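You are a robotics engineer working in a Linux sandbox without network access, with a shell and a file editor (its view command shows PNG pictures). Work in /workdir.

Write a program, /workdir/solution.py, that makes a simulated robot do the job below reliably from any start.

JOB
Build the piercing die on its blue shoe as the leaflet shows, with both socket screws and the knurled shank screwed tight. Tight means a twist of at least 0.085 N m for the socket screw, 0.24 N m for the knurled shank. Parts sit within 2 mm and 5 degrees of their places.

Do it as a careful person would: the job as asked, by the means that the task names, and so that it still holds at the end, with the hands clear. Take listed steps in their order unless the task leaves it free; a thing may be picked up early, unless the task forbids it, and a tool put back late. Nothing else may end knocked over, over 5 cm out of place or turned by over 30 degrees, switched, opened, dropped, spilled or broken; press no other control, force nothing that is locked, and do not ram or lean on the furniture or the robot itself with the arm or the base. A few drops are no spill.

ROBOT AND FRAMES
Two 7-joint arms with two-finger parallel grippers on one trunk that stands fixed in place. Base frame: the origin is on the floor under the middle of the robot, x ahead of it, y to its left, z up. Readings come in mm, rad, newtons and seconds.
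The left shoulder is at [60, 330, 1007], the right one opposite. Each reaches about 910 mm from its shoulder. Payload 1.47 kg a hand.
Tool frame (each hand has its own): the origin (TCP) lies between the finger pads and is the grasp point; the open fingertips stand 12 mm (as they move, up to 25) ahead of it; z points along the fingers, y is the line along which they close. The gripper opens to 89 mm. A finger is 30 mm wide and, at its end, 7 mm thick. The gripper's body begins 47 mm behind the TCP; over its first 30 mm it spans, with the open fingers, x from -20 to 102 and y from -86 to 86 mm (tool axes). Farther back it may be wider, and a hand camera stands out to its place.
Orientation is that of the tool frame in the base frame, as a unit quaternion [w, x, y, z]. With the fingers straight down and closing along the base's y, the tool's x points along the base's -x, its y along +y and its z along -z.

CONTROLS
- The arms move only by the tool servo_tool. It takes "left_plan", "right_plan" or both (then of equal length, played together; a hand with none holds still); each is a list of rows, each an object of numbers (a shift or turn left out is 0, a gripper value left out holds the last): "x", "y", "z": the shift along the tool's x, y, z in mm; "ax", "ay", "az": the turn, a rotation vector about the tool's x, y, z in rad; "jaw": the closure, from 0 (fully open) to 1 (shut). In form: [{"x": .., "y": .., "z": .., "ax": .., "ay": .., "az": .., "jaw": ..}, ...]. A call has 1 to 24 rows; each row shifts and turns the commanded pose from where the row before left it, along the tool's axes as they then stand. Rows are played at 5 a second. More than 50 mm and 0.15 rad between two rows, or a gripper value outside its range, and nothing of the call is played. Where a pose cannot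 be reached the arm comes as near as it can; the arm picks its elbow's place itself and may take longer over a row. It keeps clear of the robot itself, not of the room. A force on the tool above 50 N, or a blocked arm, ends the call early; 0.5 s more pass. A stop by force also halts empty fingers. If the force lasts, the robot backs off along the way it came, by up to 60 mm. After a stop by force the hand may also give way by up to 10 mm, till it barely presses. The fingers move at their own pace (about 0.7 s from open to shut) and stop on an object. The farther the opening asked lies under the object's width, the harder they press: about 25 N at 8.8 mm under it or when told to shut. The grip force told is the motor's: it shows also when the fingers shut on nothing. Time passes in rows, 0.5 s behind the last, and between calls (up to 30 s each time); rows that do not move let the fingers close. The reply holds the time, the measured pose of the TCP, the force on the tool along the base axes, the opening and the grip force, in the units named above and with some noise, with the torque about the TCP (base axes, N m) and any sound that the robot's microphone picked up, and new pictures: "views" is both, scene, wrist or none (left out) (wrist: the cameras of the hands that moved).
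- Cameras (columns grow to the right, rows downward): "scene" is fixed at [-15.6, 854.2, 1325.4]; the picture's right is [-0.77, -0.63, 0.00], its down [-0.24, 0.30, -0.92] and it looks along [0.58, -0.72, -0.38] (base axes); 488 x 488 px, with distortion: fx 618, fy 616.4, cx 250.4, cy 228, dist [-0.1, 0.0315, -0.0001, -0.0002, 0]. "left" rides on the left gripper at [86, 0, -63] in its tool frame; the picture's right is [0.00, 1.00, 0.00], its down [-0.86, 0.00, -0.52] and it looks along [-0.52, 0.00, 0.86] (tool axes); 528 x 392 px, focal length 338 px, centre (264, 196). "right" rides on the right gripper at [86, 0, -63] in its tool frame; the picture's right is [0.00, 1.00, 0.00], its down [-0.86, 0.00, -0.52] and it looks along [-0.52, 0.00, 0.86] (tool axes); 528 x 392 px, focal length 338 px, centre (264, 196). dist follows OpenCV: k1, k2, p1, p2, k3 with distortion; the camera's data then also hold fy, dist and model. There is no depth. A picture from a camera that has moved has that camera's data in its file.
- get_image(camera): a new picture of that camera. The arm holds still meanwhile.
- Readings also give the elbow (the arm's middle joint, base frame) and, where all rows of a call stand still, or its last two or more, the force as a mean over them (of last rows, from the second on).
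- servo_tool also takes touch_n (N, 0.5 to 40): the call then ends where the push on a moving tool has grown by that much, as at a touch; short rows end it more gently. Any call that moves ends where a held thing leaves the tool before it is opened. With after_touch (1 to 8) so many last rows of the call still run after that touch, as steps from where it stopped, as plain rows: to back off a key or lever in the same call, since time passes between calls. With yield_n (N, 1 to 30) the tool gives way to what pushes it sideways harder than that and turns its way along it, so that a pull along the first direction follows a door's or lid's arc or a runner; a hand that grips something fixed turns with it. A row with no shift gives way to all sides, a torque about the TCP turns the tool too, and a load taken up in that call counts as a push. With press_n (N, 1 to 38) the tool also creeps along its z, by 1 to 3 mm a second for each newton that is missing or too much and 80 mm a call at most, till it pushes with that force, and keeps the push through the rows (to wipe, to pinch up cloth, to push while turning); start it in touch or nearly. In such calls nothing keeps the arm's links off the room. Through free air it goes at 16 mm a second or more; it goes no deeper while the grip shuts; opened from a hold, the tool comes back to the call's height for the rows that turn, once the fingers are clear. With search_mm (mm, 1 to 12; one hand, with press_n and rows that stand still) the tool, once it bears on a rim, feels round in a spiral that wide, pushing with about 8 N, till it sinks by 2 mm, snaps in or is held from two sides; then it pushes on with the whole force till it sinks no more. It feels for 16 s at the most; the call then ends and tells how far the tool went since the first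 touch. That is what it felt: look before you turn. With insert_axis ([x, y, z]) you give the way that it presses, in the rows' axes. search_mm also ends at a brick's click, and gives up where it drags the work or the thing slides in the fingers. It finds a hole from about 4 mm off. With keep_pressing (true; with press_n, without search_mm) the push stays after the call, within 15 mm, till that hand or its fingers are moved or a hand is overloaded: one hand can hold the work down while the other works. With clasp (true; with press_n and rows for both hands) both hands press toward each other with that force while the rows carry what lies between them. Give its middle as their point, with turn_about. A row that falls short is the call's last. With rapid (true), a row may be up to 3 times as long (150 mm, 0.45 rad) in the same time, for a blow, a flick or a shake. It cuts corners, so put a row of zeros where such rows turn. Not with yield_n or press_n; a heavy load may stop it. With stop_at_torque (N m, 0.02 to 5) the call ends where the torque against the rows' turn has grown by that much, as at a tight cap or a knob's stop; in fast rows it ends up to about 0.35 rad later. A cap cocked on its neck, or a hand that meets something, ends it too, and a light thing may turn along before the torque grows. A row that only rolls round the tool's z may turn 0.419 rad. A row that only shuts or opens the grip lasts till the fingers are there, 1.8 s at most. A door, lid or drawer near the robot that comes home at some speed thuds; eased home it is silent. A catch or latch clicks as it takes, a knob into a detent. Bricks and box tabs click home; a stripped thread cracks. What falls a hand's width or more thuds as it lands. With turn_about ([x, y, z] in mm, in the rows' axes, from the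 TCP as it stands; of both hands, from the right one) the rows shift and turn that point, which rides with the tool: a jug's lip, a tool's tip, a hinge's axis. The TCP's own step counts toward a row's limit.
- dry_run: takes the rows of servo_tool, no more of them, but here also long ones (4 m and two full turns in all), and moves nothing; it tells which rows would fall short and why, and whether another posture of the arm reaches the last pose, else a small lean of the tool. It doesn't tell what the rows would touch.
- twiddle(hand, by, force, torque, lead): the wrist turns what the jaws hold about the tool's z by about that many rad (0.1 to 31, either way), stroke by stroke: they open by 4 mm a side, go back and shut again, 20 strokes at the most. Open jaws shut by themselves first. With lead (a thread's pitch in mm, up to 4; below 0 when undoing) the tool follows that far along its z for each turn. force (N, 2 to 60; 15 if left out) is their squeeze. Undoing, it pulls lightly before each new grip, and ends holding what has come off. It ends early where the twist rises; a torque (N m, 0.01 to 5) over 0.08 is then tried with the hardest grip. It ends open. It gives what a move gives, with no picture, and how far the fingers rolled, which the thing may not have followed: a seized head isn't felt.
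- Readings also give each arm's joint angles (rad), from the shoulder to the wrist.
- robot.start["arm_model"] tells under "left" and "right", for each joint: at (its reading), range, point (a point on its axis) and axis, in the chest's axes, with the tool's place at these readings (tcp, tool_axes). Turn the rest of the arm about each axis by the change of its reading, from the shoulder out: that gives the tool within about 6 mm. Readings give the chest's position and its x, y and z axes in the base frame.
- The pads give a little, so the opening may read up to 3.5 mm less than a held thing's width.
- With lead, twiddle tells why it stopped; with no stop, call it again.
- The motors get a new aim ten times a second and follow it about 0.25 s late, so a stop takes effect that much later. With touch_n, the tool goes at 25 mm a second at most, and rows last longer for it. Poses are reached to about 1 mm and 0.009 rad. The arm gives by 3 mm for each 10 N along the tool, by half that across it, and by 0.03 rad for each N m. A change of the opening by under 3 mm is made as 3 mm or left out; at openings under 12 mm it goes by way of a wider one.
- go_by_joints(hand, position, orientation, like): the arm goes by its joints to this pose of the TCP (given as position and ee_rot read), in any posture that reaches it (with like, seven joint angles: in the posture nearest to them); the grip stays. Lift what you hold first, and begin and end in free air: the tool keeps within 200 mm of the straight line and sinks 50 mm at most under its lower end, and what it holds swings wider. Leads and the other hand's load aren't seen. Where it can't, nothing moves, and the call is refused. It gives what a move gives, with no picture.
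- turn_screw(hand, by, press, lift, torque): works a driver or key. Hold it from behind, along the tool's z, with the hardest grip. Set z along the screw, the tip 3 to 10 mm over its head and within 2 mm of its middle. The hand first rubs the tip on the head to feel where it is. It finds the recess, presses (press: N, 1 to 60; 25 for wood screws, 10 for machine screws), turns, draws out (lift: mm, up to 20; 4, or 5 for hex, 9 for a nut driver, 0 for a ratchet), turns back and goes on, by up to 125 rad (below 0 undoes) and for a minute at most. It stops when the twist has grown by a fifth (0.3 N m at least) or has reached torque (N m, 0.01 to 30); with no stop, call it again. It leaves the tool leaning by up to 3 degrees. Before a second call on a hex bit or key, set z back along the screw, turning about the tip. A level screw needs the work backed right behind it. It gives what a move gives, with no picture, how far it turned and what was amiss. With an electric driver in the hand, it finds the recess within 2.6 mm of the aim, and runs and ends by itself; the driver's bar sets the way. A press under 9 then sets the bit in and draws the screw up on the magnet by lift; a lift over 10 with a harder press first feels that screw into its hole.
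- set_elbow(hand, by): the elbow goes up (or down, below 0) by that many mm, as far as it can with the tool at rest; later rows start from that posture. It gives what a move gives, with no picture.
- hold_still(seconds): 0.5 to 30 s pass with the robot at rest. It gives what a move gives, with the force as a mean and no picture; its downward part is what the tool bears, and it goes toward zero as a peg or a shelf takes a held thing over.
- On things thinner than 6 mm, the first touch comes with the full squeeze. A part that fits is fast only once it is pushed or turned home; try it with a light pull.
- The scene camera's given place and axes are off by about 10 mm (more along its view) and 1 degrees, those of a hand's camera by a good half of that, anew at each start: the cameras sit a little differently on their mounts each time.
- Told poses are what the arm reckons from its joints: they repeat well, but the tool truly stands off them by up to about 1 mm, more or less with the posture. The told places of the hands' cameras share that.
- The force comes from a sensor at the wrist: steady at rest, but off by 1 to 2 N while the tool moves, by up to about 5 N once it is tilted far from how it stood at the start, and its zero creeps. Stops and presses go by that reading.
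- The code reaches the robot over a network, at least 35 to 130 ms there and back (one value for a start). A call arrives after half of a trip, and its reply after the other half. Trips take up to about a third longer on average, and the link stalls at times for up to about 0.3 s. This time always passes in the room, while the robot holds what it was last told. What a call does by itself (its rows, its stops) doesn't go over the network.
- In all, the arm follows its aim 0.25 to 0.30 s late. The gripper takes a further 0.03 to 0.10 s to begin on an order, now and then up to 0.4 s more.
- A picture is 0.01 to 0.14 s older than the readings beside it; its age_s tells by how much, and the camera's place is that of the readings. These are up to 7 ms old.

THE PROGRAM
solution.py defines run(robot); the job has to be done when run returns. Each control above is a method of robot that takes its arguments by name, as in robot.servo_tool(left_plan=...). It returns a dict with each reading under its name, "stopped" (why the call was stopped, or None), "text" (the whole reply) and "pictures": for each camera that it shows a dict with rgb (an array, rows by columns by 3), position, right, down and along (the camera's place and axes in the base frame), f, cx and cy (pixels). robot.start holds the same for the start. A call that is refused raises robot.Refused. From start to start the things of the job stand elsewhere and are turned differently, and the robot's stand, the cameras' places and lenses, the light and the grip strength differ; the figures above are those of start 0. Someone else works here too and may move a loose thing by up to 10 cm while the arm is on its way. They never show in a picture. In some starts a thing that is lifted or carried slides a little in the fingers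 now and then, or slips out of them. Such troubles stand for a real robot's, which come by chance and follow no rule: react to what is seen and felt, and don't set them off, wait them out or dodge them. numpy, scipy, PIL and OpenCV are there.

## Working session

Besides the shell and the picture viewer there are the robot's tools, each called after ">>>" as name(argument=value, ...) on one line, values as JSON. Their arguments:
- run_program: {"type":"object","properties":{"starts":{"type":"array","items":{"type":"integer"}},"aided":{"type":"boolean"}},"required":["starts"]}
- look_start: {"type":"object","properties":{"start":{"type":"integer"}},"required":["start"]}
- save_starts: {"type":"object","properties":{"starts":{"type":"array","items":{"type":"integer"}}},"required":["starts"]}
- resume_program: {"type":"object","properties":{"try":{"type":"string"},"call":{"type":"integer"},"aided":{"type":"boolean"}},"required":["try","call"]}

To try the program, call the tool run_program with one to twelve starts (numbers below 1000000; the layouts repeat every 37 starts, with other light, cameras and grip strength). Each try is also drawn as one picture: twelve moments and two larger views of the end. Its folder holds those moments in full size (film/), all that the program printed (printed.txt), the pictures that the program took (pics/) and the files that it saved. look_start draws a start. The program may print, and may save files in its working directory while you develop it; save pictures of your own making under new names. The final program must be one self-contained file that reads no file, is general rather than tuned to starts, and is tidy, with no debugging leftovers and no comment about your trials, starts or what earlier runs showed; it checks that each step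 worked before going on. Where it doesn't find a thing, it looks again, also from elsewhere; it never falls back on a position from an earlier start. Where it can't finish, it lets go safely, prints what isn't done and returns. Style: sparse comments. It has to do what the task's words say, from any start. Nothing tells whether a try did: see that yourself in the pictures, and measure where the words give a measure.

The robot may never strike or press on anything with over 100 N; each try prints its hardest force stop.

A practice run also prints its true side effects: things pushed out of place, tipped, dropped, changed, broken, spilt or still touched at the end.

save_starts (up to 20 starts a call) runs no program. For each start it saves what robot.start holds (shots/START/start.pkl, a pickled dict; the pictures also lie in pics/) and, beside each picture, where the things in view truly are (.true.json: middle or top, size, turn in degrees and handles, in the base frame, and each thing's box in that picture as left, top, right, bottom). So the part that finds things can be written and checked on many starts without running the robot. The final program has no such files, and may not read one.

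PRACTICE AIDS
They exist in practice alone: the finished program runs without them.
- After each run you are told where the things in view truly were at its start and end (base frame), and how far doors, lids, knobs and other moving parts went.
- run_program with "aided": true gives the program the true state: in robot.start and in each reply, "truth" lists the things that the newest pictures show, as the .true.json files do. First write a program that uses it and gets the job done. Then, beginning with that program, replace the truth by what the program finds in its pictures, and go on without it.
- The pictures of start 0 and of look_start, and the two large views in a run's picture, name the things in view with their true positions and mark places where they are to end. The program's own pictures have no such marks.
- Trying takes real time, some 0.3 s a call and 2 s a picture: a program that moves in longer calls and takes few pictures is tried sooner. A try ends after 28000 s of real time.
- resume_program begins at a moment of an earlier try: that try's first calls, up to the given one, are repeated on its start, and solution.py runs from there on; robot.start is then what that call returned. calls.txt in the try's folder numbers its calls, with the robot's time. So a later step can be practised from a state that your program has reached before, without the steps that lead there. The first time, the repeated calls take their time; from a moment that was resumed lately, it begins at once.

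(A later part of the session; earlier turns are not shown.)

```bash
cd /workdir; ls; ls dev dev/src; wc -l dev/src/*; cat dev/build.sh; cat dev/modes.py; cat dev/hooks.py
```

```text
dev
pics
runs
shots
solution.py
start0
dev:
base.py
build.sh
cal.pkl
core.py
hooks.py
kin.py
lay.py
log.py
mock.py
modes.py
mont.py
mounts.pkl
show.py
src
src_v1
src_v2
t1.py
t10.py
t11.py
t12.py
t2.py
t3.py
t4.py
t5.py
t6.py
t7.py
t8.py
t9.py
v0.py

dev/src:
10_geom.py
20_vision.py
30_arm.py
40_bench.py
50_job.py
60_tow.py
70_job.py
  243 dev/src/10_geom.py
  358 dev/src/20_vision.py
  259 dev/src/30_arm.py
  237 dev/src/40_bench.py
  299 dev/src/50_job.py
  139 dev/src/60_tow.py
   85 dev/src/70_job.py
 1620 total
#!/bin/bash
cd /workdir/dev; cat src/*.py $@ hooks.py > ../solution.py; python3 -m py_compile ../solution.py; rm -rf ../__pycache__

MODES = {"drop": (2, 3, 7, 8, 11, 12), "twiddle": (4, 29)}
SEED = 0


# ---- development hooks
import pickle as _pickle, time as _time, traceback as _tb
np.set_printoptions(precision=2, suppress=True, linewidth=200)
_L = open("log.txt", "w")
_REC = []
_STATE = {"t": 0, "n": 0, "truth": {}}
def log(*a):
    txt = [x for x in a if not isinstance(x, (View, Part))]
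    views = [x for x in a if isinstance(x, View)]
    tag = ""
    if views:
        v = views[0]
        _REC.append(dict(tag=" ".join(str(x) for x in txt[:2])[:24], rgb=v.rgb, focal=v.focal, centre=v.centre, tool_R=v.tool_R, tcp=v.tcp, width=v.width, mount=v.mount.copy(), truth=_STATE["truth"], mat=_STATE.get("mat"),
                         parts=[(x.kind, x.p.copy(), x.R.copy()) for x in a if isinstance(x, Part)]))
        tag = "#%d" % (len(_REC) - 1)
    print("%4d %5.0f" % (_STATE["n"], _STATE["t"]), *[round(float(x), 2) if isinstance(x, float) else x for x in txt], tag, file=_L, flush=True)
_TAB = np.array([[829.0, -161.0], [879.0, -156.0], [836.0, -220.0], [858.0, -197.0], [884.0, -129.0], [817.0, -126.0], [822.0, -173.0], [861.0, -209.0], [817.0, -202.0], [844.0, -174.0], [813.0, -225.0], [820.0, -224.0], [816.0, -213.0], [800.0, -166.0], [846.0, -163.0], [870.0, -193.0], [828.0, -206.0], [853.0, -161.0], [855.0, -199.0], [840.0, -170.0], [862.0, -207.0], [821.0, -174.0], [850.0, -210.0], [865.0, -179.0], [859.0, -181.0], [872.0, -133.0], [829.0, -147.0], [853.0, -169.0], [833.0, -189.0], [867.0, -183.0], [851.0, -204.0], [824.0, -220.0], [859.0, -191.0], [837.0, -154.0], [850.0, -179.0], [849.0, -211.0], [831.0, -174.0]])
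_NAMES = {"dowel": "dowel", "die block": "die block", "bush": "bush", "stripper": "stripper", "screw": "screw", "pillar": "pillar", "spring": "spring", "punch plate": "punch plate", "punch": "piercing", "backing plate": "backing", "shank": "shank"}
def truth(kind):
    t = _STATE["truth"]
    t = t.get("things", []) if isinstance(t, dict) else t
    return "T" + str([[round(c) for c in x["centre"]] + [round(x.get("yaw", 0)), round(x.get("tilt", 0))] for x in t if _NAMES[kind] in x["name"]]).replace(" ", "")
def dev_mode(name): return _STATE.get("layout") in MODES.get(name, ())
def dev(job):
    b = [p for p in job.loose if p.kind == "backing plate"]
    _STATE["layout"] = int(np.linalg.norm(_TAB - b[0].p[:2], axis=1).argmin()) if b else -1
    _STATE["mat"] = job.mat
    log("layout", _STATE["layout"], __import__("os").getcwd())
    if dev_mode("drop"):
        drop_test(job); return True
    return False
def dev_torque(arm, arc, half, width, torque, kind):
    if not dev_mode("torque"): return
    for k in (1.3, 1.7, 2.2, 3.0):
        arm.go(width + 7, {}, *arc(wrap(heading_of(arm.R) - arm.radial(arm.p)), half, 20)[1:], rapid=True)
        arm.follow(0, *arc(half, half - 60, 4)[1:], free=False, settle=0, stop_at_torque=torque * k)
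        log("TORQUE", round(torque * k, 2), arm.stopped_by("torque grew"), round(half - wrap(heading_of(arm.R) - arm.radial(arm.p))), arm.read("torque"), truth(kind))
        if not arm.stopped_by("torque grew"): break
def _state(o): return {k: v for k, v in o.__dict__.items() if k not in ("robot", "arms", "left", "right", "take", "seat")}
def _plain(x):
    if isinstance(x, Part): return ("Part", x.kind, x.p, x.R)
    if isinstance(x, Chain): return ("Chain", x.__dict__)
    if isinstance(x, list): return [_plain(v) for v in x]
    if isinstance(x, dict): return {k: _plain(v) for k, v in x.items() if k != "pictures"}
    return x
def _rich(x):
    if isinstance(x, tuple) and x and isinstance(x[0], str) and x[0] == "Part": return Part(*x[1:])
    if isinstance(x, tuple) and x and isinstance(x[0], str) and x[0] == "Chain":
        c = Chain.__new__(Chain); c.__dict__.update(x[1]); return c
    if isinstance(x, list): return [_rich(v) for v in x]
    if isinstance(x, dict): return {k: _rich(v) for k, v in x.items()}
    return x
_SAVES = {}
def dev_save(job):
    _SAVES[_STATE["n"]] = _pickle.dumps(_plain([_state(job), _state(job.left), _state(job.right), _STATE.get("layout")]))
    _pickle.dump(_SAVES, open("saves.pkl", "wb"))
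    log("SAVE", _STATE["n"], len(job.built), "joints", job.left.read("joint angles"), job.right.read("joint angles"))
def dev_load(job):
    if not RESUME: return False
    j, l, r, _STATE["layout"] = _rich(_pickle.loads(_pickle.load(open("/workdir/runs/%s/saves.pkl" % RESUME[0], "rb"))[RESUME[1]]))
    job.__dict__.update(j); job.left.__dict__.update(l); job.right.__dict__.update(r); _STATE["n"] = RESUME[1]; _STATE["mat"] = job.mat
    return True
def drop_test(job):
    rnd = np.random.default_rng(_STATE["layout"] + SEED)
    todo = {"drop": False}
    take = job.take
    def dropping(arm, part, grasp, turned):
        ok = take(arm, part, grasp, turned)
        if ok and todo["drop"]:
            todo["drop"] = False
            arm.go((arm.p + [*rnd.normal(0, rnd.choice([1.5, 8]), 2), rnd.uniform(15, 50)], arm.R))
            log("DROP", part.kind, arm.load().p)
            arm.reply = job.robot.servo_tool(**{arm.side + "_plan": [{"jaw": float(max(0, 1 - (arm.width + 14) / OPEN))}, {}, {}, {}]})
            arm.dropped, arm.held = arm.load(), None
            raise Trouble("dropped on purpose")
        return ok
    job.take = dropping
    steps = [s for s in STEPS if "plate" not in s[0]]
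    steps = steps[:1] + steps[5:7] + steps[1:5] + steps[7:] if _STATE["layout"] % 2 else steps
    for kind, seats in steps:
        for local in seats:
            seat = Part(kind, job.shoe.at(*local), job.shoe.R)
            todo["drop"] = True
            try:
                if kind in ("punch", "shank"):
                    part = [p for p in job.loose if p.kind == kind][-1]
                    job.forget(part); job.loose.insert(0, part)
                    seat = part.moved(); old = job.seat
                    job.seat = lambda p: Place(p, range(0, 360, 15), job.z + 22, job.z + 22 - p.p[2], 10)
                job.install(seat)
            except Trouble as t:
                log("SKIP", kind, t)
                for arm in job.arms:
                    if arm.held:
                        job.set_down(arm, next(job.free_places(arm.load())))
                    arm.dropped = None
class _Spy:
    def __init__(s, r):
        s._r = r; s.start = r.start; s.Refused = r.Refused
        if RESUME: s.start = {**_pickle.load(open("/workdir/shots/0/start.pkl", "rb")), **r.start}
    def __getattr__(s, k):
        f = getattr(s._r, k)
        def g(**kw):
            r = f(**kw); _STATE["n"] += 1
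            if "t" in r: _STATE["t"] = r["t"]
            if r.get("truth") is not None: _STATE["truth"] = r["truth"]
            ex = [l for l in r.get("text", "").split("\n") if l and not l.startswith(("t:", "left_", "right_", "chest", "truth")) and "joints allow" not in l and "picture" not in l[:30]]
            if ex and k != "get_image" and "changed by as much" not in ex[0] and "torque grew" not in ex[0]: log("  *", k, " | ".join(ex)[:420])
            return r
        return g
_run = run
def run(robot):
    t0 = _time.time()
    try:
        _run(_Spy(robot))
    except Exception:
        log(_tb.format_exc()); print(_tb.format_exc()[-600:])
    log("end real", _time.time() - t0, "cpu", _time.process_time())
    _pickle.dump(_REC, open("rec.pkl", "wb"))
```

```bash
cd /workdir; cat dev/src/10_geom.py dev/src/20_vision.py
```

```text
"""Builds the piercing die. Lengths are in mm, angles in rad unless a name says degrees."""
import math
from itertools import product

import cv2
import numpy as np
from scipy.ndimage import maximum_filter1d
from scipy.spatial.transform import Rotation

UP = np.array([0.0, 0.0, 1.0])


class Trouble(Exception):
    """A step did not work out."""


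def rot(vector):
    return Rotation.from_rotvec(vector).as_matrix()


def rotvec(matrix):
    return Rotation.from_matrix(matrix).as_rotvec()


def spin(degrees):
    return rot([0, 0, math.radians(degrees)])


def pointing(heading, tilt):
    """Fingers tilted from straight down toward the heading (degrees), the camera on that side."""
    return spin(heading) @ np.diag([1.0, -1.0, -1.0]) @ rot([0, math.radians(tilt), 0])


def aligned(axis, toward):
    """A frame with its z along the axis and its x as near to `toward` as can be."""
    y = unit(np.cross(axis, toward))
    return np.stack([np.cross(y, axis), y, axis], 1)


def bearing(vector):
    return math.degrees(math.atan2(vector[1], vector[0]))


def wrap(degrees, period=360):
    return (degrees + period / 2) % period - period / 2


def unit(vector):
    return vector / (np.linalg.norm(vector, axis=-1, keepdims=True) + 1e-12)


def circle(x, y, z, radius, step=1.2):
    a = np.linspace(0, 2 * np.pi, max(16, int(2 * np.pi * radius / step)), endpoint=False)
    return np.stack([x + radius * np.cos(a), y + radius * np.sin(a), z + 0 * a,
                     -np.sin(a), np.cos(a), 0 * a], 1)


def segment(a, b, step=3.0):
    a, b = np.array(a, float), np.array(b, float)
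    t = np.linspace(0, 1, max(3, int(np.linalg.norm(b - a) / step)))[:, None]
    return np.hstack([a + (b - a) * t, np.tile(unit(b - a), (len(t), 1))])


def rectangle(length, width, z, cut, step=3.0):
    a, b = length / 2, width / 2
    return np.vstack([segment([cut - a, s * b, z], [a - cut, s * b, z], step) for s in (-1, 1)]
                     + [segment([s * a, cut - b, z], [s * a, b - cut, z], step) for s in (-1, 1)])


class Shape:
    """Tubes (radius, z0, z1), slabs (length, width, z0, z1) and rims (x, y, z, radius).

    Edges are rows of a point and its tangent; the origin is the middle of the underside.
    """

    def __init__(self, tubes=(), slabs=(), rims=()):
        self.tubes, self.slabs, self.rims = list(tubes), list(slabs), list(rims)
        self.height = max(s[-1] for s in self.tubes + self.slabs)
        self.radius = max([t[0] for t in self.tubes] + [math.hypot(*s[:2]) / 2 for s in self.slabs])
        cloud = []
        for radius, z0, z1 in self.tubes:
            cloud += [circle(0, 0, z, radius, 6)[:, :3] for z in np.linspace(z0, z1, int((z1 - z0) / 8) + 2)]
        for length, width, z0, z1 in self.slabs:
            x, y = np.meshgrid(np.linspace(-length / 2, length / 2, int(length / 7) + 2),
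                               np.linspace(-width / 2, width / 2, int(width / 7) + 2))
            cloud += [np.stack([x.ravel(), y.ravel(), np.full(x.size, z1)], 1),
                      rectangle(length, width, (z0 + z1) / 2, 0, 6)[:, :3],
                      rectangle(length, width, z0, 0, 6)[:, :3]]
        self.cloud = np.vstack(cloud)

    def contains(self, points, grow):
        x, y, z = np.moveaxis(points, -1, 0)
        hit = np.zeros(x.shape, bool)
        for radius, z0, z1 in self.tubes:
            hit |= (np.hypot(x, y) < max(radius + grow, 0.75 * radius)) & (z > z0 - grow) & (z < z1 + grow)
        for length, width, z0, z1 in self.slabs:
            hit |= (abs(x) < length / 2 + grow) & (abs(y) < width / 2 + grow) & (z > z0 - grow) & (z < z1 + grow)
        return hit

    def top_edges(self):
        edges = [circle(*rim) for rim in self.rims if rim[2] > self.height - 2]
        edges += [rectangle(s[0], s[1], s[3], 6, 1.5) for s in self.slabs if s[3] == self.height]
        return np.vstack(edges)

    def edges(self, eye):
        edges = [circle(*rim) for rim in self.rims]
        for radius, z0, z1 in self.tubes:
            far = math.hypot(eye[0], eye[1])
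            if far > 1.3 * radius and z1 - z0 > 8:
                for side in (-1, 1):
                    a = math.atan2(eye[1], eye[0]) + side * math.acos(radius / far)
                    x, y = radius * math.cos(a), radius * math.sin(a)
                    edges.append(segment([x, y, z0 + 2], [x, y, z1 - 2]))
        for length, width, z0, z1 in self.slabs:
            low = rectangle(length, width, z0, 7, 6)
            outward = np.where(abs(low[:, 3:4]) > 0.5, [0, 1, 0], [1, 0, 0]) * np.sign(low[:, :3])
            facing = (unit(eye - low[:, :3]) * outward).sum(1) > 0.15
            edges += [rectangle(length, width, z1 - 0.5, 7), low[facing]]
        return np.vstack(edges)


def mirrored(z, *holes):
    return [(s * x, s * y, z, radius) for x, y, radius in holes for s in (-1, 1)]


def round_rims(*rims):
    return [(0, 0, z, radius) for radius, z in rims]


SHAPES = {
    "shoe": Shape(slabs=[(230, 100, 0, 22)],
                  rims=mirrored(21, (85, 0, 9.12), (19, 0, 5.45), (46, 12, 4.08), (46, -12, 2.87))),
    "rack": Shape(slabs=[(135, 100, 0, 22)]),
    "rest": Shape(slabs=[(126, 46, 0, 13)]),
    "die block": Shape(slabs=[(116, 48, 0, 15)], rims=mirrored(14.2, (19, 0, 8.2), (46, 12, 4.2), (46, -12, 3.0))),
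    "stripper": Shape(slabs=[(116, 48, 0, 12)], rims=mirrored(11.2, (19, 0, 5.3), (46, 12, 4.2), (46, -12, 3.0))),
    "punch plate": Shape(slabs=[(210, 46, 0, 10)], rims=mirrored(9.5, (85, 0, 9.5), (19, 0, 7.5)) + [(0, 0, 9.5, 4.2)]),
    "backing plate": Shape(slabs=[(210, 46, 0, 8)], rims=mirrored(7.5, (85, 0, 9.5)) + [(0, 0, 7.5, 5.0)]),
    "dowel": Shape([(4, 0, 45)], rims=round_rims((3.3, 45), (4, 44), (4, 1))),
    "pillar": Shape([(9, 0, 100)], rims=round_rims((8, 100), (9, 98.5), (9, 1))),
    "bush": Shape([(8, 0, 15)], rims=round_rims((7.2, 15), (5.1, 15), (8, 14.2), (8, 0.8))),
    "spring": Shape([(13.2, 0, 50)], rims=round_rims((13.1, 49), (10.2, 49.5))),
    "screw": Shape([(2.5, 0, 30), (5, 30, 38)], rims=round_rims((4.8, 38), (3, 38), (2.5, 0.5))),
    "punch": Shape([(5, 0, 33), (7, 33, 38)], rims=round_rims((6.9, 38), (5, 0.5))),
    "shank": Shape([(4, 0, 15), (16.5, 15, 28), (12.5, 28, 64)], rims=round_rims((11.3, 64), (12.5, 62.5), (16.2, 28))),
    "key": Shape([(2.5, 0, 96)], [(58, 16, 96, 112)]),
    "tube": Shape([(6, 0, 30)], rims=round_rims((6, 30), (3.6, 30))),
}


class Part:
    """A thing of the job and where it is believed to be."""

    def __init__(self, kind, p, R=np.eye(3)):
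        self.kind, self.shape = kind, SHAPES[kind]
        self.p, self.R = np.array(p, float), np.array(R)
        self.score = 0.0

    def at(self, *local):
        return self.p + self.R @ np.array(local, float)

    def moved(self, p=None, R=None):
        return Part(self.kind, self.p if p is None else p, self.R if R is None else R)

    def flipped(self):
        return self.moved(self.top, self.R * [1, -1, -1])

    @property
    def axis(self):
        return self.R[:, 2]

    @property
    def top(self):
        return self.at(0, 0, self.shape.height)

    @property
    def middle(self):
        return self.at(0, 0, self.shape.height / 2)

    @property
    def yaw(self):
        return bearing(self.R[:, 0])

    @property
    def lean(self):
        return math.degrees(math.acos(min(1.0, max(-1.0, self.R[2, 2]))))

    def cloud(self):
        return self.shape.cloud @ self.R.T + self.p

    def contains(self, points, grow=0.0):
        return self.shape.contains((points - self.p) @ self.R, grow)


class Relief:
    """The height of the tallest part over each spot of the bench, with the parts widened by a margin."""

    def __init__(self, parts, floor, margin=0):
        self.floor = floor
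        self.grid = np.full((340, 780), floor, np.float32)
        for cloud in sorted((part.cloud() for part in parts), key=lambda cloud: cloud[:, 2].max()):
            hull = cv2.convexHull(np.stack(self.cells(cloud)[::-1], 1).astype(np.int32))
            cv2.fillConvexPoly(self.grid, hull, float(cloud[:, 2].max()))
        if margin:
            self.grid = cv2.dilate(self.grid, cv2.getStructuringElement(cv2.MORPH_ELLIPSE, (margin | 1,) * 2))
        gaps = cv2.distanceTransform((self.grid < floor + 1).astype(np.uint8), cv2.DIST_L2, 5)
        self.gaps = 2 * np.minimum(gaps, 500) - 1

    @staticmethod
    def cells(points):
        return (np.clip(np.round((points[..., 0] - 380) / 2).astype(int), 0, 339),
                np.clip(np.round((points[..., 1] + 780) / 2).astype(int), 0, 779))

    def height(self, points):
        return self.grid[self.cells(points)]

    def room(self, points):
        """The level distance to the nearest part."""
        return self.gaps[self.cells(points)]


def fingertip(width):
    """How far the fingertips stand ahead of the TCP."""
    return 25 - 13.3 * (max(width, 0) / 89) ** 2.6


def hand_boxes(width):
    """Centres and half sizes of boxes round the hand, in the tool frame; fingers come first."""
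    tip, half = fingertip(width), width / 2
    boxes = []
    for x, y0, y1, z0, z1 in ((15.3, half, half + 7.5, tip - 42, tip),
                              (9, half + 7, half + 14, tip - 45, tip - 8),
                              (13, max(half - 10, 0), half + 24, tip - 58, tip - 42),
                              (10, 20, max(half + 44, 54), tip - 100, tip - 56)):
        boxes += [(-x, x, y0, y1, z0, z1), (-x, x, -y1, -y0, z0, z1)]
    boxes += [(-20, 20, -51, 51, -77, -47), (-28, 28, -51, 51, -100, -77), (-37, 37, -47, 47, -150, -100),
              (-58, -30, -19, 19, -128, -82), (72, 114, -24, 24, -106, -58), (30, 80, -8, 8, -128, -85),
              (-44, 44, -44, 44, -290, -150)]
    boxes = np.array(boxes, float)
    return (boxes[:, 1::2] + boxes[:, ::2]) / 2, (boxes[:, 1::2] - boxes[:, ::2]) / 2


CORNERS = np.array([[x, y, z] for x in (-1, 1) for y in (-1, 1) for z in (-1, 1)], float)


# ---------------------------------------------------------------- vision

MOUNT_P = np.array([86.2, 0.0, -63.3])
MOUNT_R = rot(rotvec(np.array([[0, 1, 0], [-0.8558, 0, -0.5173], [-0.5173, 0, 0.8558]]).T))


class View:
    """A hand camera's picture. `mount` is the camera's offset and turn on its mount, shared with the arm."""

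    def __init__(self, picture, tcp, width, mount):
        self.rgb = np.asarray(picture["rgb"], np.uint8)
        self.focal = picture["f"]
        self.centre = np.array([picture["cx"], picture["cy"]]) - 0.5
        axes = np.stack([picture["right"], picture["down"], picture["along"]], 1)
        self.tool_R = rot(rotvec(axes)) @ MOUNT_R.T
        self.tcp, self.width, self.mount = np.array(tcp, float), width, mount
        self.image = cv2.GaussianBlur(16 * np.sqrt(self.rgb.astype(np.float32) + 6), (0, 0), 0.6)

    def camera(self):
        return (self.tcp + self.tool_R @ (MOUNT_P + self.mount[:3]),
                self.tool_R @ MOUNT_R @ rot(self.mount[3:]))

    def project(self, points):
        eye, axes = self.camera()
        d = (points - eye) @ axes
        return d[..., :2] / np.maximum(d[..., 2:], 1.0) * self.focal + self.centre

    def ground(self, pixels, z):
        eye, axes = self.camera()
        pixels = np.asarray(pixels, float)
        d = np.concatenate([(pixels - self.centre) / self.focal, np.ones(pixels.shape[:-1] + (1,))], -1) @ axes.T
        return eye + d * ((z - eye[2]) / np.minimum(d[..., 2:], -0.05))

    def paint(self, mask, points):
        hull = cv2.convexHull(np.round(np.clip(self.project(points), -3000, 3000)).astype(np.int32))
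        cv2.fillConvexPoly(mask, hull, 1)

    def blocked(self, grow=3, parts=()):
        """Pixels on the fingers, on the given parts or at the picture's border."""
        mask = np.zeros(self.rgb.shape[:2], np.uint8)
        centres, halves = hand_boxes(self.width)
        for centre, half in zip(centres[:6], halves[:6]):
            self.paint(mask, (centre + CORNERS * half) @ self.tool_R.T + self.tcp)
        for part in parts:
            self.paint(mask, part.cloud())
        mask[[0, -1]] = mask[:, [0, -1]] = 1
        return cv2.dilate(mask, np.ones((2 * grow + 1, 2 * grow + 1), np.uint8)) > 0

    def lookup(self, array, points):
        pixels = np.round(self.project(points)).astype(int)
        return array[np.clip(pixels[..., 1], 0, array.shape[0] - 1), np.clip(pixels[..., 0], 0, array.shape[1] - 1)]

    def sees(self, points, part=None, others=(), grow=3):
        """Which points are hidden neither by the fingers, nor by their own part, nor by the others."""
        seen = ~self.lookup(self.blocked(grow), points)
        eye = self.camera()[0]
        rays = points[:, None] + unit(eye - points)[:, None] * np.arange(1.5, 110, 2.0)[:, None]
        low, high = rays.min((0, 1)), rays.max((0, 1))
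        if part is not None:
            seen &= ~part.contains(rays, -1.3).any(1)
        for other in others:
            cloud = other.cloud()
            if (cloud.max(0) > low).all() and (cloud.min(0) < high).all():
                seen &= ~other.contains(rays, -0.3 if other.shape.slabs else 1.0).any(1)
        return seen

    def edge_offsets(self, pixels, normals, reach):
        """Offset along each normal to the strongest edge within reach, and that edge's strength."""
        t = np.arange(-reach - 1, reach + 1.01, 0.5)
        grid = pixels[:, None] + normals[:, None] * t[:, None]
        along = (normals[:, ::-1] * [1, -1])[:, None]
        profile = sum(cv2.remap(self.image, (grid + k * along).astype(np.float32), None, cv2.INTER_LINEAR,
                                borderMode=cv2.BORDER_REPLICATE) for k in (-0.7, 0, 0.7)) / 3
        slope = np.linalg.norm(profile[:, 2:] - profile[:, :-2], axis=2)
        t = t[2:-2]
        peak = (slope[:, 1:-1] >= slope[:, :-2]) & (slope[:, 1:-1] >= slope[:, 2:])
        k = np.argmax(slope[:, 1:-1] * peak * np.exp(-0.5 * (t / reach) ** 2), 1)
        i = np.arange(len(pixels))
        a, b, c = slope[i, k], slope[i, k + 1], slope[i, k + 2]
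        return t[k] + np.clip(0.25 * (a - c) / np.minimum(a - 2 * b + c, -1e-6), -0.5, 0.5), b * peak[i, k]


def align(edges_at, views, sigma, reaches):
    """Finds the parameters at which the edges, one array for each view, lie on the pictures' edges.

    Returns them with the share of the edge points that found a match.
    """
    sigma = np.array(sigma, float)
    free = np.flatnonzero(sigma)
    x = np.zeros(len(sigma))

    def pixels_at(x):
        return np.vstack([view.project(edges[:, :3]) for view, edges in zip(views, edges_at(x))])

    for reach in reaches:
        normals, targets, weights = [], [], []
        for view, edges in zip(views, edges_at(x)):
            pixels = view.project(edges[:, :3])
            normal = unit(view.project(edges[:, :3] + 0.1 * edges[:, 3:]) - pixels)[:, ::-1] * [1, -1]
            offset, strength = view.edge_offsets(pixels, normal, reach)
            normals.append(normal)
            targets.append(pixels + normal * offset[:, None])
            weights.append(np.clip((strength - 2.5) / 6, 0, 1))
        normals, targets, weights = np.vstack(normals), np.vstack(targets), np.concatenate(weights)

        def miss(x):
            return ((pixels_at(x) - targets) * normals).sum(1)

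        r = miss(x)
        J = np.stack([(miss(x + np.eye(len(x))[i] * sigma * 1e-3) - r) / 1e-3 for i in free], 1)
        step = np.zeros(len(free))
        for scale in (0.7, 0.45, 0.3, 0.3):
            w = weights / (1 + ((r + J @ step) / (scale * reach)) ** 2) ** 2
            step = -np.linalg.solve(J.T @ (J * w[:, None]) + np.eye(len(free)), J.T @ (w * r) + x[free] / sigma[free])
        x[free] += step * sigma[free]
    return x, float(np.mean(weights * (abs(miss(x)) < 0.9)))


def visible_edges(part, view, others=(), grow=3):
    edges = part.shape.edges(part.R.T @ (view.camera()[0] - part.p))
    return edges[view.sees(edges[:, :3] @ part.R.T + part.p, part, others, grow)]


def placed(edges, p, R):
    return np.hstack([edges[:, :3] @ R.T + p, edges[:, 3:] @ R.T])


def fit(part, views, sigma, reaches=(4, 2.5, 1.5, 1.5), others=(), axes=np.eye(3), riders=(), pivot=None):
    """A copy of the part, shifted along and turned about the axes (as far as sigma allows) to suit the views.

    Riders move with the part and add their edges; others only hide it.
    """
    group = [part, *riders]
    pivot = part.middle if pivot is None else pivot
    seen = []
    for view in views:
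        edges = np.vstack([placed(visible_edges(one, view, [o for o in [*group, *others] if o is not one]),
                                  one.p - pivot, one.R) for one in group])
        if len(edges) >= 10:
            seen.append((view, edges))
    if not seen:
        return part.moved()

    def edges_at(x):
        return [placed(edges, pivot + axes @ x[:3], rot(axes @ x[3:])) for _, edges in seen]

    x, score = align(edges_at, [view for view, _ in seen], sigma, reaches)
    turn = rot(axes @ x[3:])
    result = part.moved(pivot + axes @ x[:3] + turn @ (part.p - pivot), turn @ part.R)
    result.score = score * min(1.0, sum(len(edges) for _, edges in seen) / 30)
    return result


def finger_edges(width):
    half = width / 2
    edges = []
    for s in (-1, 1):
        edges += [segment([15, s * (half + 7.7), -6.3], [15, s * (half + 7.7), 8.7], 1),
                  segment([15, s * (half + 3), 10.7], [15, s * (half + 6), 10.7], 0.5),
                  segment([11, s * half, 11.15], [-10, s * half, 11.15], 1.4),
                  segment([-14.3, s * half, 7.15], [-14.3, s * half, -3.85], 1.1)]
    return np.vstack(edges)


def calibrate(shoe, views, mount):
    """Fits the camera's mount and the shoe's pose together, from several views with open fingers."""
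    outline = rectangle(230, 100, 21.5, 10, 5)
    for rough, reaches in ((True, (25, 16, 10, 6, 4)), (False, (3, 2, 2)), (None, (6, 4, 3, 2, 2))):
        start = mount.copy()
        if rough:
            seen = [outline[view.sees(outline[:, :3] @ shoe.R.T + shoe.p, grow=22)] for view in views]
        else:
            seen = [visible_edges(shoe, view, grow=5) for view in views]
        seen = [(view, edges) for view, edges in zip(views, seen) if len(edges) > 10]
        fingers = [(view, placed(finger_edges(view.width), view.tcp, view.tool_R)) for view in views if rough is None]

        def edges_at(x):
            mount[:] = start + x[4:]
            p, R = shoe.p + x[:3], rot([0, 0, x[3]]) @ shoe.R
            return [placed(edges, p, R) for _, edges in seen] + [edges for _, edges in fingers]

        x, score = align(edges_at, [view for view, _ in seen + fingers],
                         [20, 20, 20, 0.1, 6, 6, 6, 0.02, 0.02, 0.02], reaches)
        mount[:] = start + x[4:]
        shoe = shoe.moved(shoe.p + x[:3], rot([0, 0, x[3]]) @ shoe.R)
    shoe.score = score
    return shoe


def edge_map(views, z, low, size, cell):
    """Edge directions (doubled angles, as complex numbers) in the plane at height z."""
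    x, y = np.meshgrid(low[0] + np.arange(size[0] * cell) + 0.5 - cell / 2,
                       low[1] + np.arange(size[1] * cell) + 0.5 - cell / 2, indexing="ij")
    points = np.stack([x, y, np.full(x.shape, z)], -1)
    total, count = np.zeros(x.shape + (2,), np.float32), np.zeros(x.shape, np.float32)
    for view in views:
        pixels = view.project(points).astype(np.float32)
        flat = cv2.GaussianBlur(cv2.remap(view.image, pixels, None, cv2.INTER_LINEAR), (0, 0), 0.6)
        gx, gy = np.gradient(flat, axis=(0, 1))
        tensor = np.stack([(gx * gx - gy * gy).sum(2), 2 * (gx * gy).sum(2)], -1)
        valid = cv2.remap((~view.blocked(6)).astype(np.uint8), pixels, None, cv2.INTER_NEAREST)
        total += tensor * (valid / (np.linalg.norm(tensor, axis=2) + 30))[..., None]
        count += valid
    field = cv2.resize(total / np.maximum(count, 1)[..., None], (size[1], size[0]), interpolation=cv2.INTER_AREA)
    return field[..., 0] + 1j * field[..., 1]


def scan(kind, views, z, count=4):
    """The most likely poses of a part that stands upright with its underside at height z."""
    shape = SHAPES[kind]
    cell = 2 if shape.slabs else 1
    corners = np.vstack([view.ground([[0, 0], [528, 0], [0, 392], [528, 392]], z) for view in views])[:, :2]
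    low = np.maximum(corners.min(0), [380, -750]) - shape.radius
    high = np.minimum(corners.max(0), [1020, 750]) + shape.radius
    size = [cv2.getOptimalDFTSize(int(s / cell) + 1) for s in high - low]
    spectrum = np.fft.fft2(edge_map(views, z + shape.height, low, size, cell))
    best, best_yaw = np.full(size, -1.0), np.zeros(size)
    edges = shape.top_edges()
    for yaw in np.arange(-180, 0, 2.0 if shape.radius > 90 else 3.0) if shape.slabs else [0.0]:
        turned = placed(edges, 0, spin(yaw))
        template = np.zeros(size, complex)
        index = np.round(turned[:, :2] / cell).astype(int)
        np.add.at(template, (index[:, 0], index[:, 1]), -(turned[:, 3] + 1j * turned[:, 4]) ** 2 / len(edges))
        score = np.fft.ifft2(spectrum * np.conj(np.fft.fft2(template))).real
        best_yaw[score > best] = yaw
        best = np.maximum(best, score)
    found = []
    for _ in range(count):
        i, j = np.unravel_index(best.argmax(), size)
        part = Part(kind, [low[0] + i * cell, low[1] + j * cell, z], spin(best_yaw[i, j]))
        part.score = best[i, j]
        found.append(part)
        cv2.circle(best, (int(j), int(i)), int(min(shape.radius * 1.5, 40) / cell), -1, -1)
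    return found


def strange_edges(view, known):
    """Edge directions in a picture (doubled angles, as complex numbers) that the known parts don't explain."""
    gy, gx = np.gradient(cv2.GaussianBlur(view.image, (0, 0), 0.7), axis=(0, 1))
    field = np.stack([(gx * gx - gy * gy).sum(2), 2 * (gx * gy).sum(2)], -1)
    field /= np.linalg.norm(field, axis=2, keepdims=True) + 12
    mask = view.blocked(4, [part for part in known if part.shape.tubes]).astype(np.uint8)
    for part in known:
        if part.shape.slabs:
            edges = placed(visible_edges(part, view, [o for o in known if o is not part]), part.p, part.R)
            ends = [view.project(edges[:, :3] + reach * edges[:, 3:]) for reach in (-2.5, 2.5)]
            cv2.polylines(mask, np.round(np.stack(ends, 1)).astype(np.int32), False, 1, 5)
    return field * (1 - mask)[..., None]


def outline_match(shape, view, field, bottoms, axes):
    """How well the outlines of a round part, for many poses at once, lie on a picture's edges."""
    ends = np.stack([bottoms, bottoms + shape.height * axes])
    a, b = view.project(ends) @ np.array([1, 1j])
    rays = ends - view.camera()[0]
    scale_a, scale_b = (view.focal / np.maximum(rays @ view.camera()[1][:, 2], 20))[..., None]
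    squash = abs((unit(rays[0] + rays[1]) * axes).sum(1))[:, None] + 1e-3
    a, b = a[:, None], b[:, None]
    along = (b - a + 1e-6) / abs(b - a + 1e-6)

    def match(pixels, tangents):
        found = field[np.clip(np.round(pixels.imag).astype(int), 0, field.shape[0] - 1),
                      np.clip(np.round(pixels.real).astype(int), 0, field.shape[1] - 1)]
        return -(found * np.conj(tangents * tangents)).real.mean(1)

    t = np.linspace(0.07, 0.93, 7)
    radii = np.array([next(r for r, _, z1 in shape.tubes if z1 >= k * shape.height) for k in t])
    out = 1j * along * radii * (scale_a + (scale_b - scale_a) * t)
    sides = [match(a + (b - a) * t + s * out, along) for s in (-1, 1)]
    angle = np.array([-0.9, 0.0, 0.9])
    rim = along * (squash * np.cos(angle) + 1j * np.sin(angle))
    tangent = along * (1j * np.cos(angle) - squash * np.sin(angle))
    caps = sum(match(end + s * rim * tube[0] * scale, tangent / abs(tangent))
               for end, s, tube, scale in ((a, -1, shape.tubes[0], scale_a), (b, 1, shape.tubes[-1], scale_b))) / 2
    share = np.clip(abs(b - a)[:, 0] / (abs(b - a)[:, 0] + 3 * shape.radius * scale_a[:, 0]), 0, 0.72)
    return share * (0.3 * (sides[0] + sides[1]) + 0.4 * np.minimum(*sides)) + (1 - share) * caps


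def hunt(kind, views, known, relief, low, high, count=6):
    """The most likely poses of a round part that stands, lies or leans anywhere between two corners."""
    shape, random = SHAPES[kind], np.random.default_rng(0)
    n = int(np.clip(np.prod(np.subtract(high, low)), 40000, 300000) * 1.5)
    rise = random.choice([0.0, 0.0, 0.0, 0.5, 0.5, 1.0], n)
    rise = np.where(rise == 0.5, random.uniform(0, 1, n), rise) * np.pi / 2
    turn = random.uniform(0, 2 * np.pi, n)
    axes = np.stack([np.cos(turn) * np.cos(rise), np.sin(turn) * np.cos(rise), np.sin(rise)], 1)
    feet = np.hstack([random.uniform(low, high, (n, 2)), np.zeros((n, 1))])
    middles = feet + axes * shape.height / 2
    feet[:, 2] = relief.height(np.where(rise[:, None] == 0, middles, feet)) + shape.tubes[-1][0] * np.cos(rise)
    middles = feet + axes * shape.height / 2
    axes *= np.where(rise < 1.2, random.choice([-1, 1], n), 1)[:, None]
    edges = [strange_edges(view, known) for view in views]
    for blur, keep, copies, spread in ((3.0, 2500, 12, 2.5), (2.2, 1200, 14, 1.6), (1.5, 600, 16, 1.0),
                                       (1.0, 400, 16, 0.6), (1.0, 400, 1, 0.0)):
        bottoms = middles - axes * shape.height / 2
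        scores = np.sort([outline_match(shape, view, cv2.GaussianBlur(field, (0, 0), blur) @ np.array([1, 1j]),
                                        bottoms, axes) for view, field in zip(views, edges)], 0)[-3:].mean(0)
        scores[middles[:, 2] < relief.height(middles) - 12 * abs(axes[:, 2]) ** 4 + 1] = -1
        order = np.argsort(-scores)[:20 * keep]
        # Only the best few in each cell go on, so that no single spot crowds out the rest.
        cell = np.round(middles[order, :2] / 12) @ [1000, 1]
        by_cell = np.argsort(cell, kind="stable")
        rank = np.arange(len(order)) - np.searchsorted(cell[by_cell], cell[by_cell])
        order = order[np.sort(by_cell[rank < 25])][:keep]
        middles, axes, scores = (np.repeat(array[order], copies, 0) for array in (middles, axes, scores))
        noise = spread * (np.arange(len(axes)) % copies > 0)[:, None]
        middles = middles + noise * (random.normal(size=axes.shape) + axes * random.normal(size=(len(axes), 1)) * 1.5)
        axes = unit(axes + noise * random.normal(size=axes.shape) * 2 / shape.height)
    found = []
    for middle, axis, score in zip(middles, axes, scores):
        if len(found) < count and all(np.linalg.norm(middle - f.middle) > 8 or axis @ f.axis < 0 for f in found):
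            found.append(Part(kind, middle - axis * shape.height / 2, aligned(axis, [0.1, 0, -1])))
            found[-1].score = score
    return found


def colour(part, views, others=()):
    """Median colour (logarithms) of a part's upper side."""
    shape = part.shape
    if shape.slabs:
        length, width = shape.slabs[-1][:2]
        local = rectangle(length - 10, width - 10, shape.height, 0)[:, :3]
    else:
        local = np.vstack([circle(0, 0, shape.height * k, 0.8 * shape.tubes[-1][0])[:, :3]
                           for k in ((1,) if part.lean < 30 else (0.25, 0.5, 0.75))])
    points = local @ part.R.T + part.p
    samples = np.vstack([view.lookup(view.rgb, points)[view.sees(points, None, others)] for view in views])
    return np.log(np.median(samples, 0) + 4.0) if len(samples) > 4 else None


def bench_colour(views):
    return np.log(np.median(np.vstack([view.rgb[~view.blocked(5)][::7] for view in views]), 0) + 4.0)


# Tints relative to the bench's mat: red minus green, blue minus green, and the range of brightness.
TINTS = {
    "shoe": (0.0, 0.36, -0.8, 0.8),
    "rack": (0.43, -0.26, -0.6, 0.9),
    "stripper": (0.34, -0.5, -0.6, 1.1),
    "die block": (0.21, 0.15, -0.35, 1.3),
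    "punch plate": (0.21, 0.15, -0.2, 1.3),
    "backing plate": (0.18, 0.22, -1.8, -0.15),
    "bush": (0.14, 0.16, -2.2, -0.1),
    "spring": (-0.42, -0.27, -1.4, 0.6),
}


def tint_suits(part, views, mat):
    if part.kind not in TINTS:
        return True
    found = colour(part, views)
    if found is None:
        return False
    red, green, blue = found - mat
    want_red, want_blue, dark, bright = TINTS[part.kind]
    return math.hypot(red - green - want_red, blue - green - want_blue) < 0.27 and dark < green < bright
```

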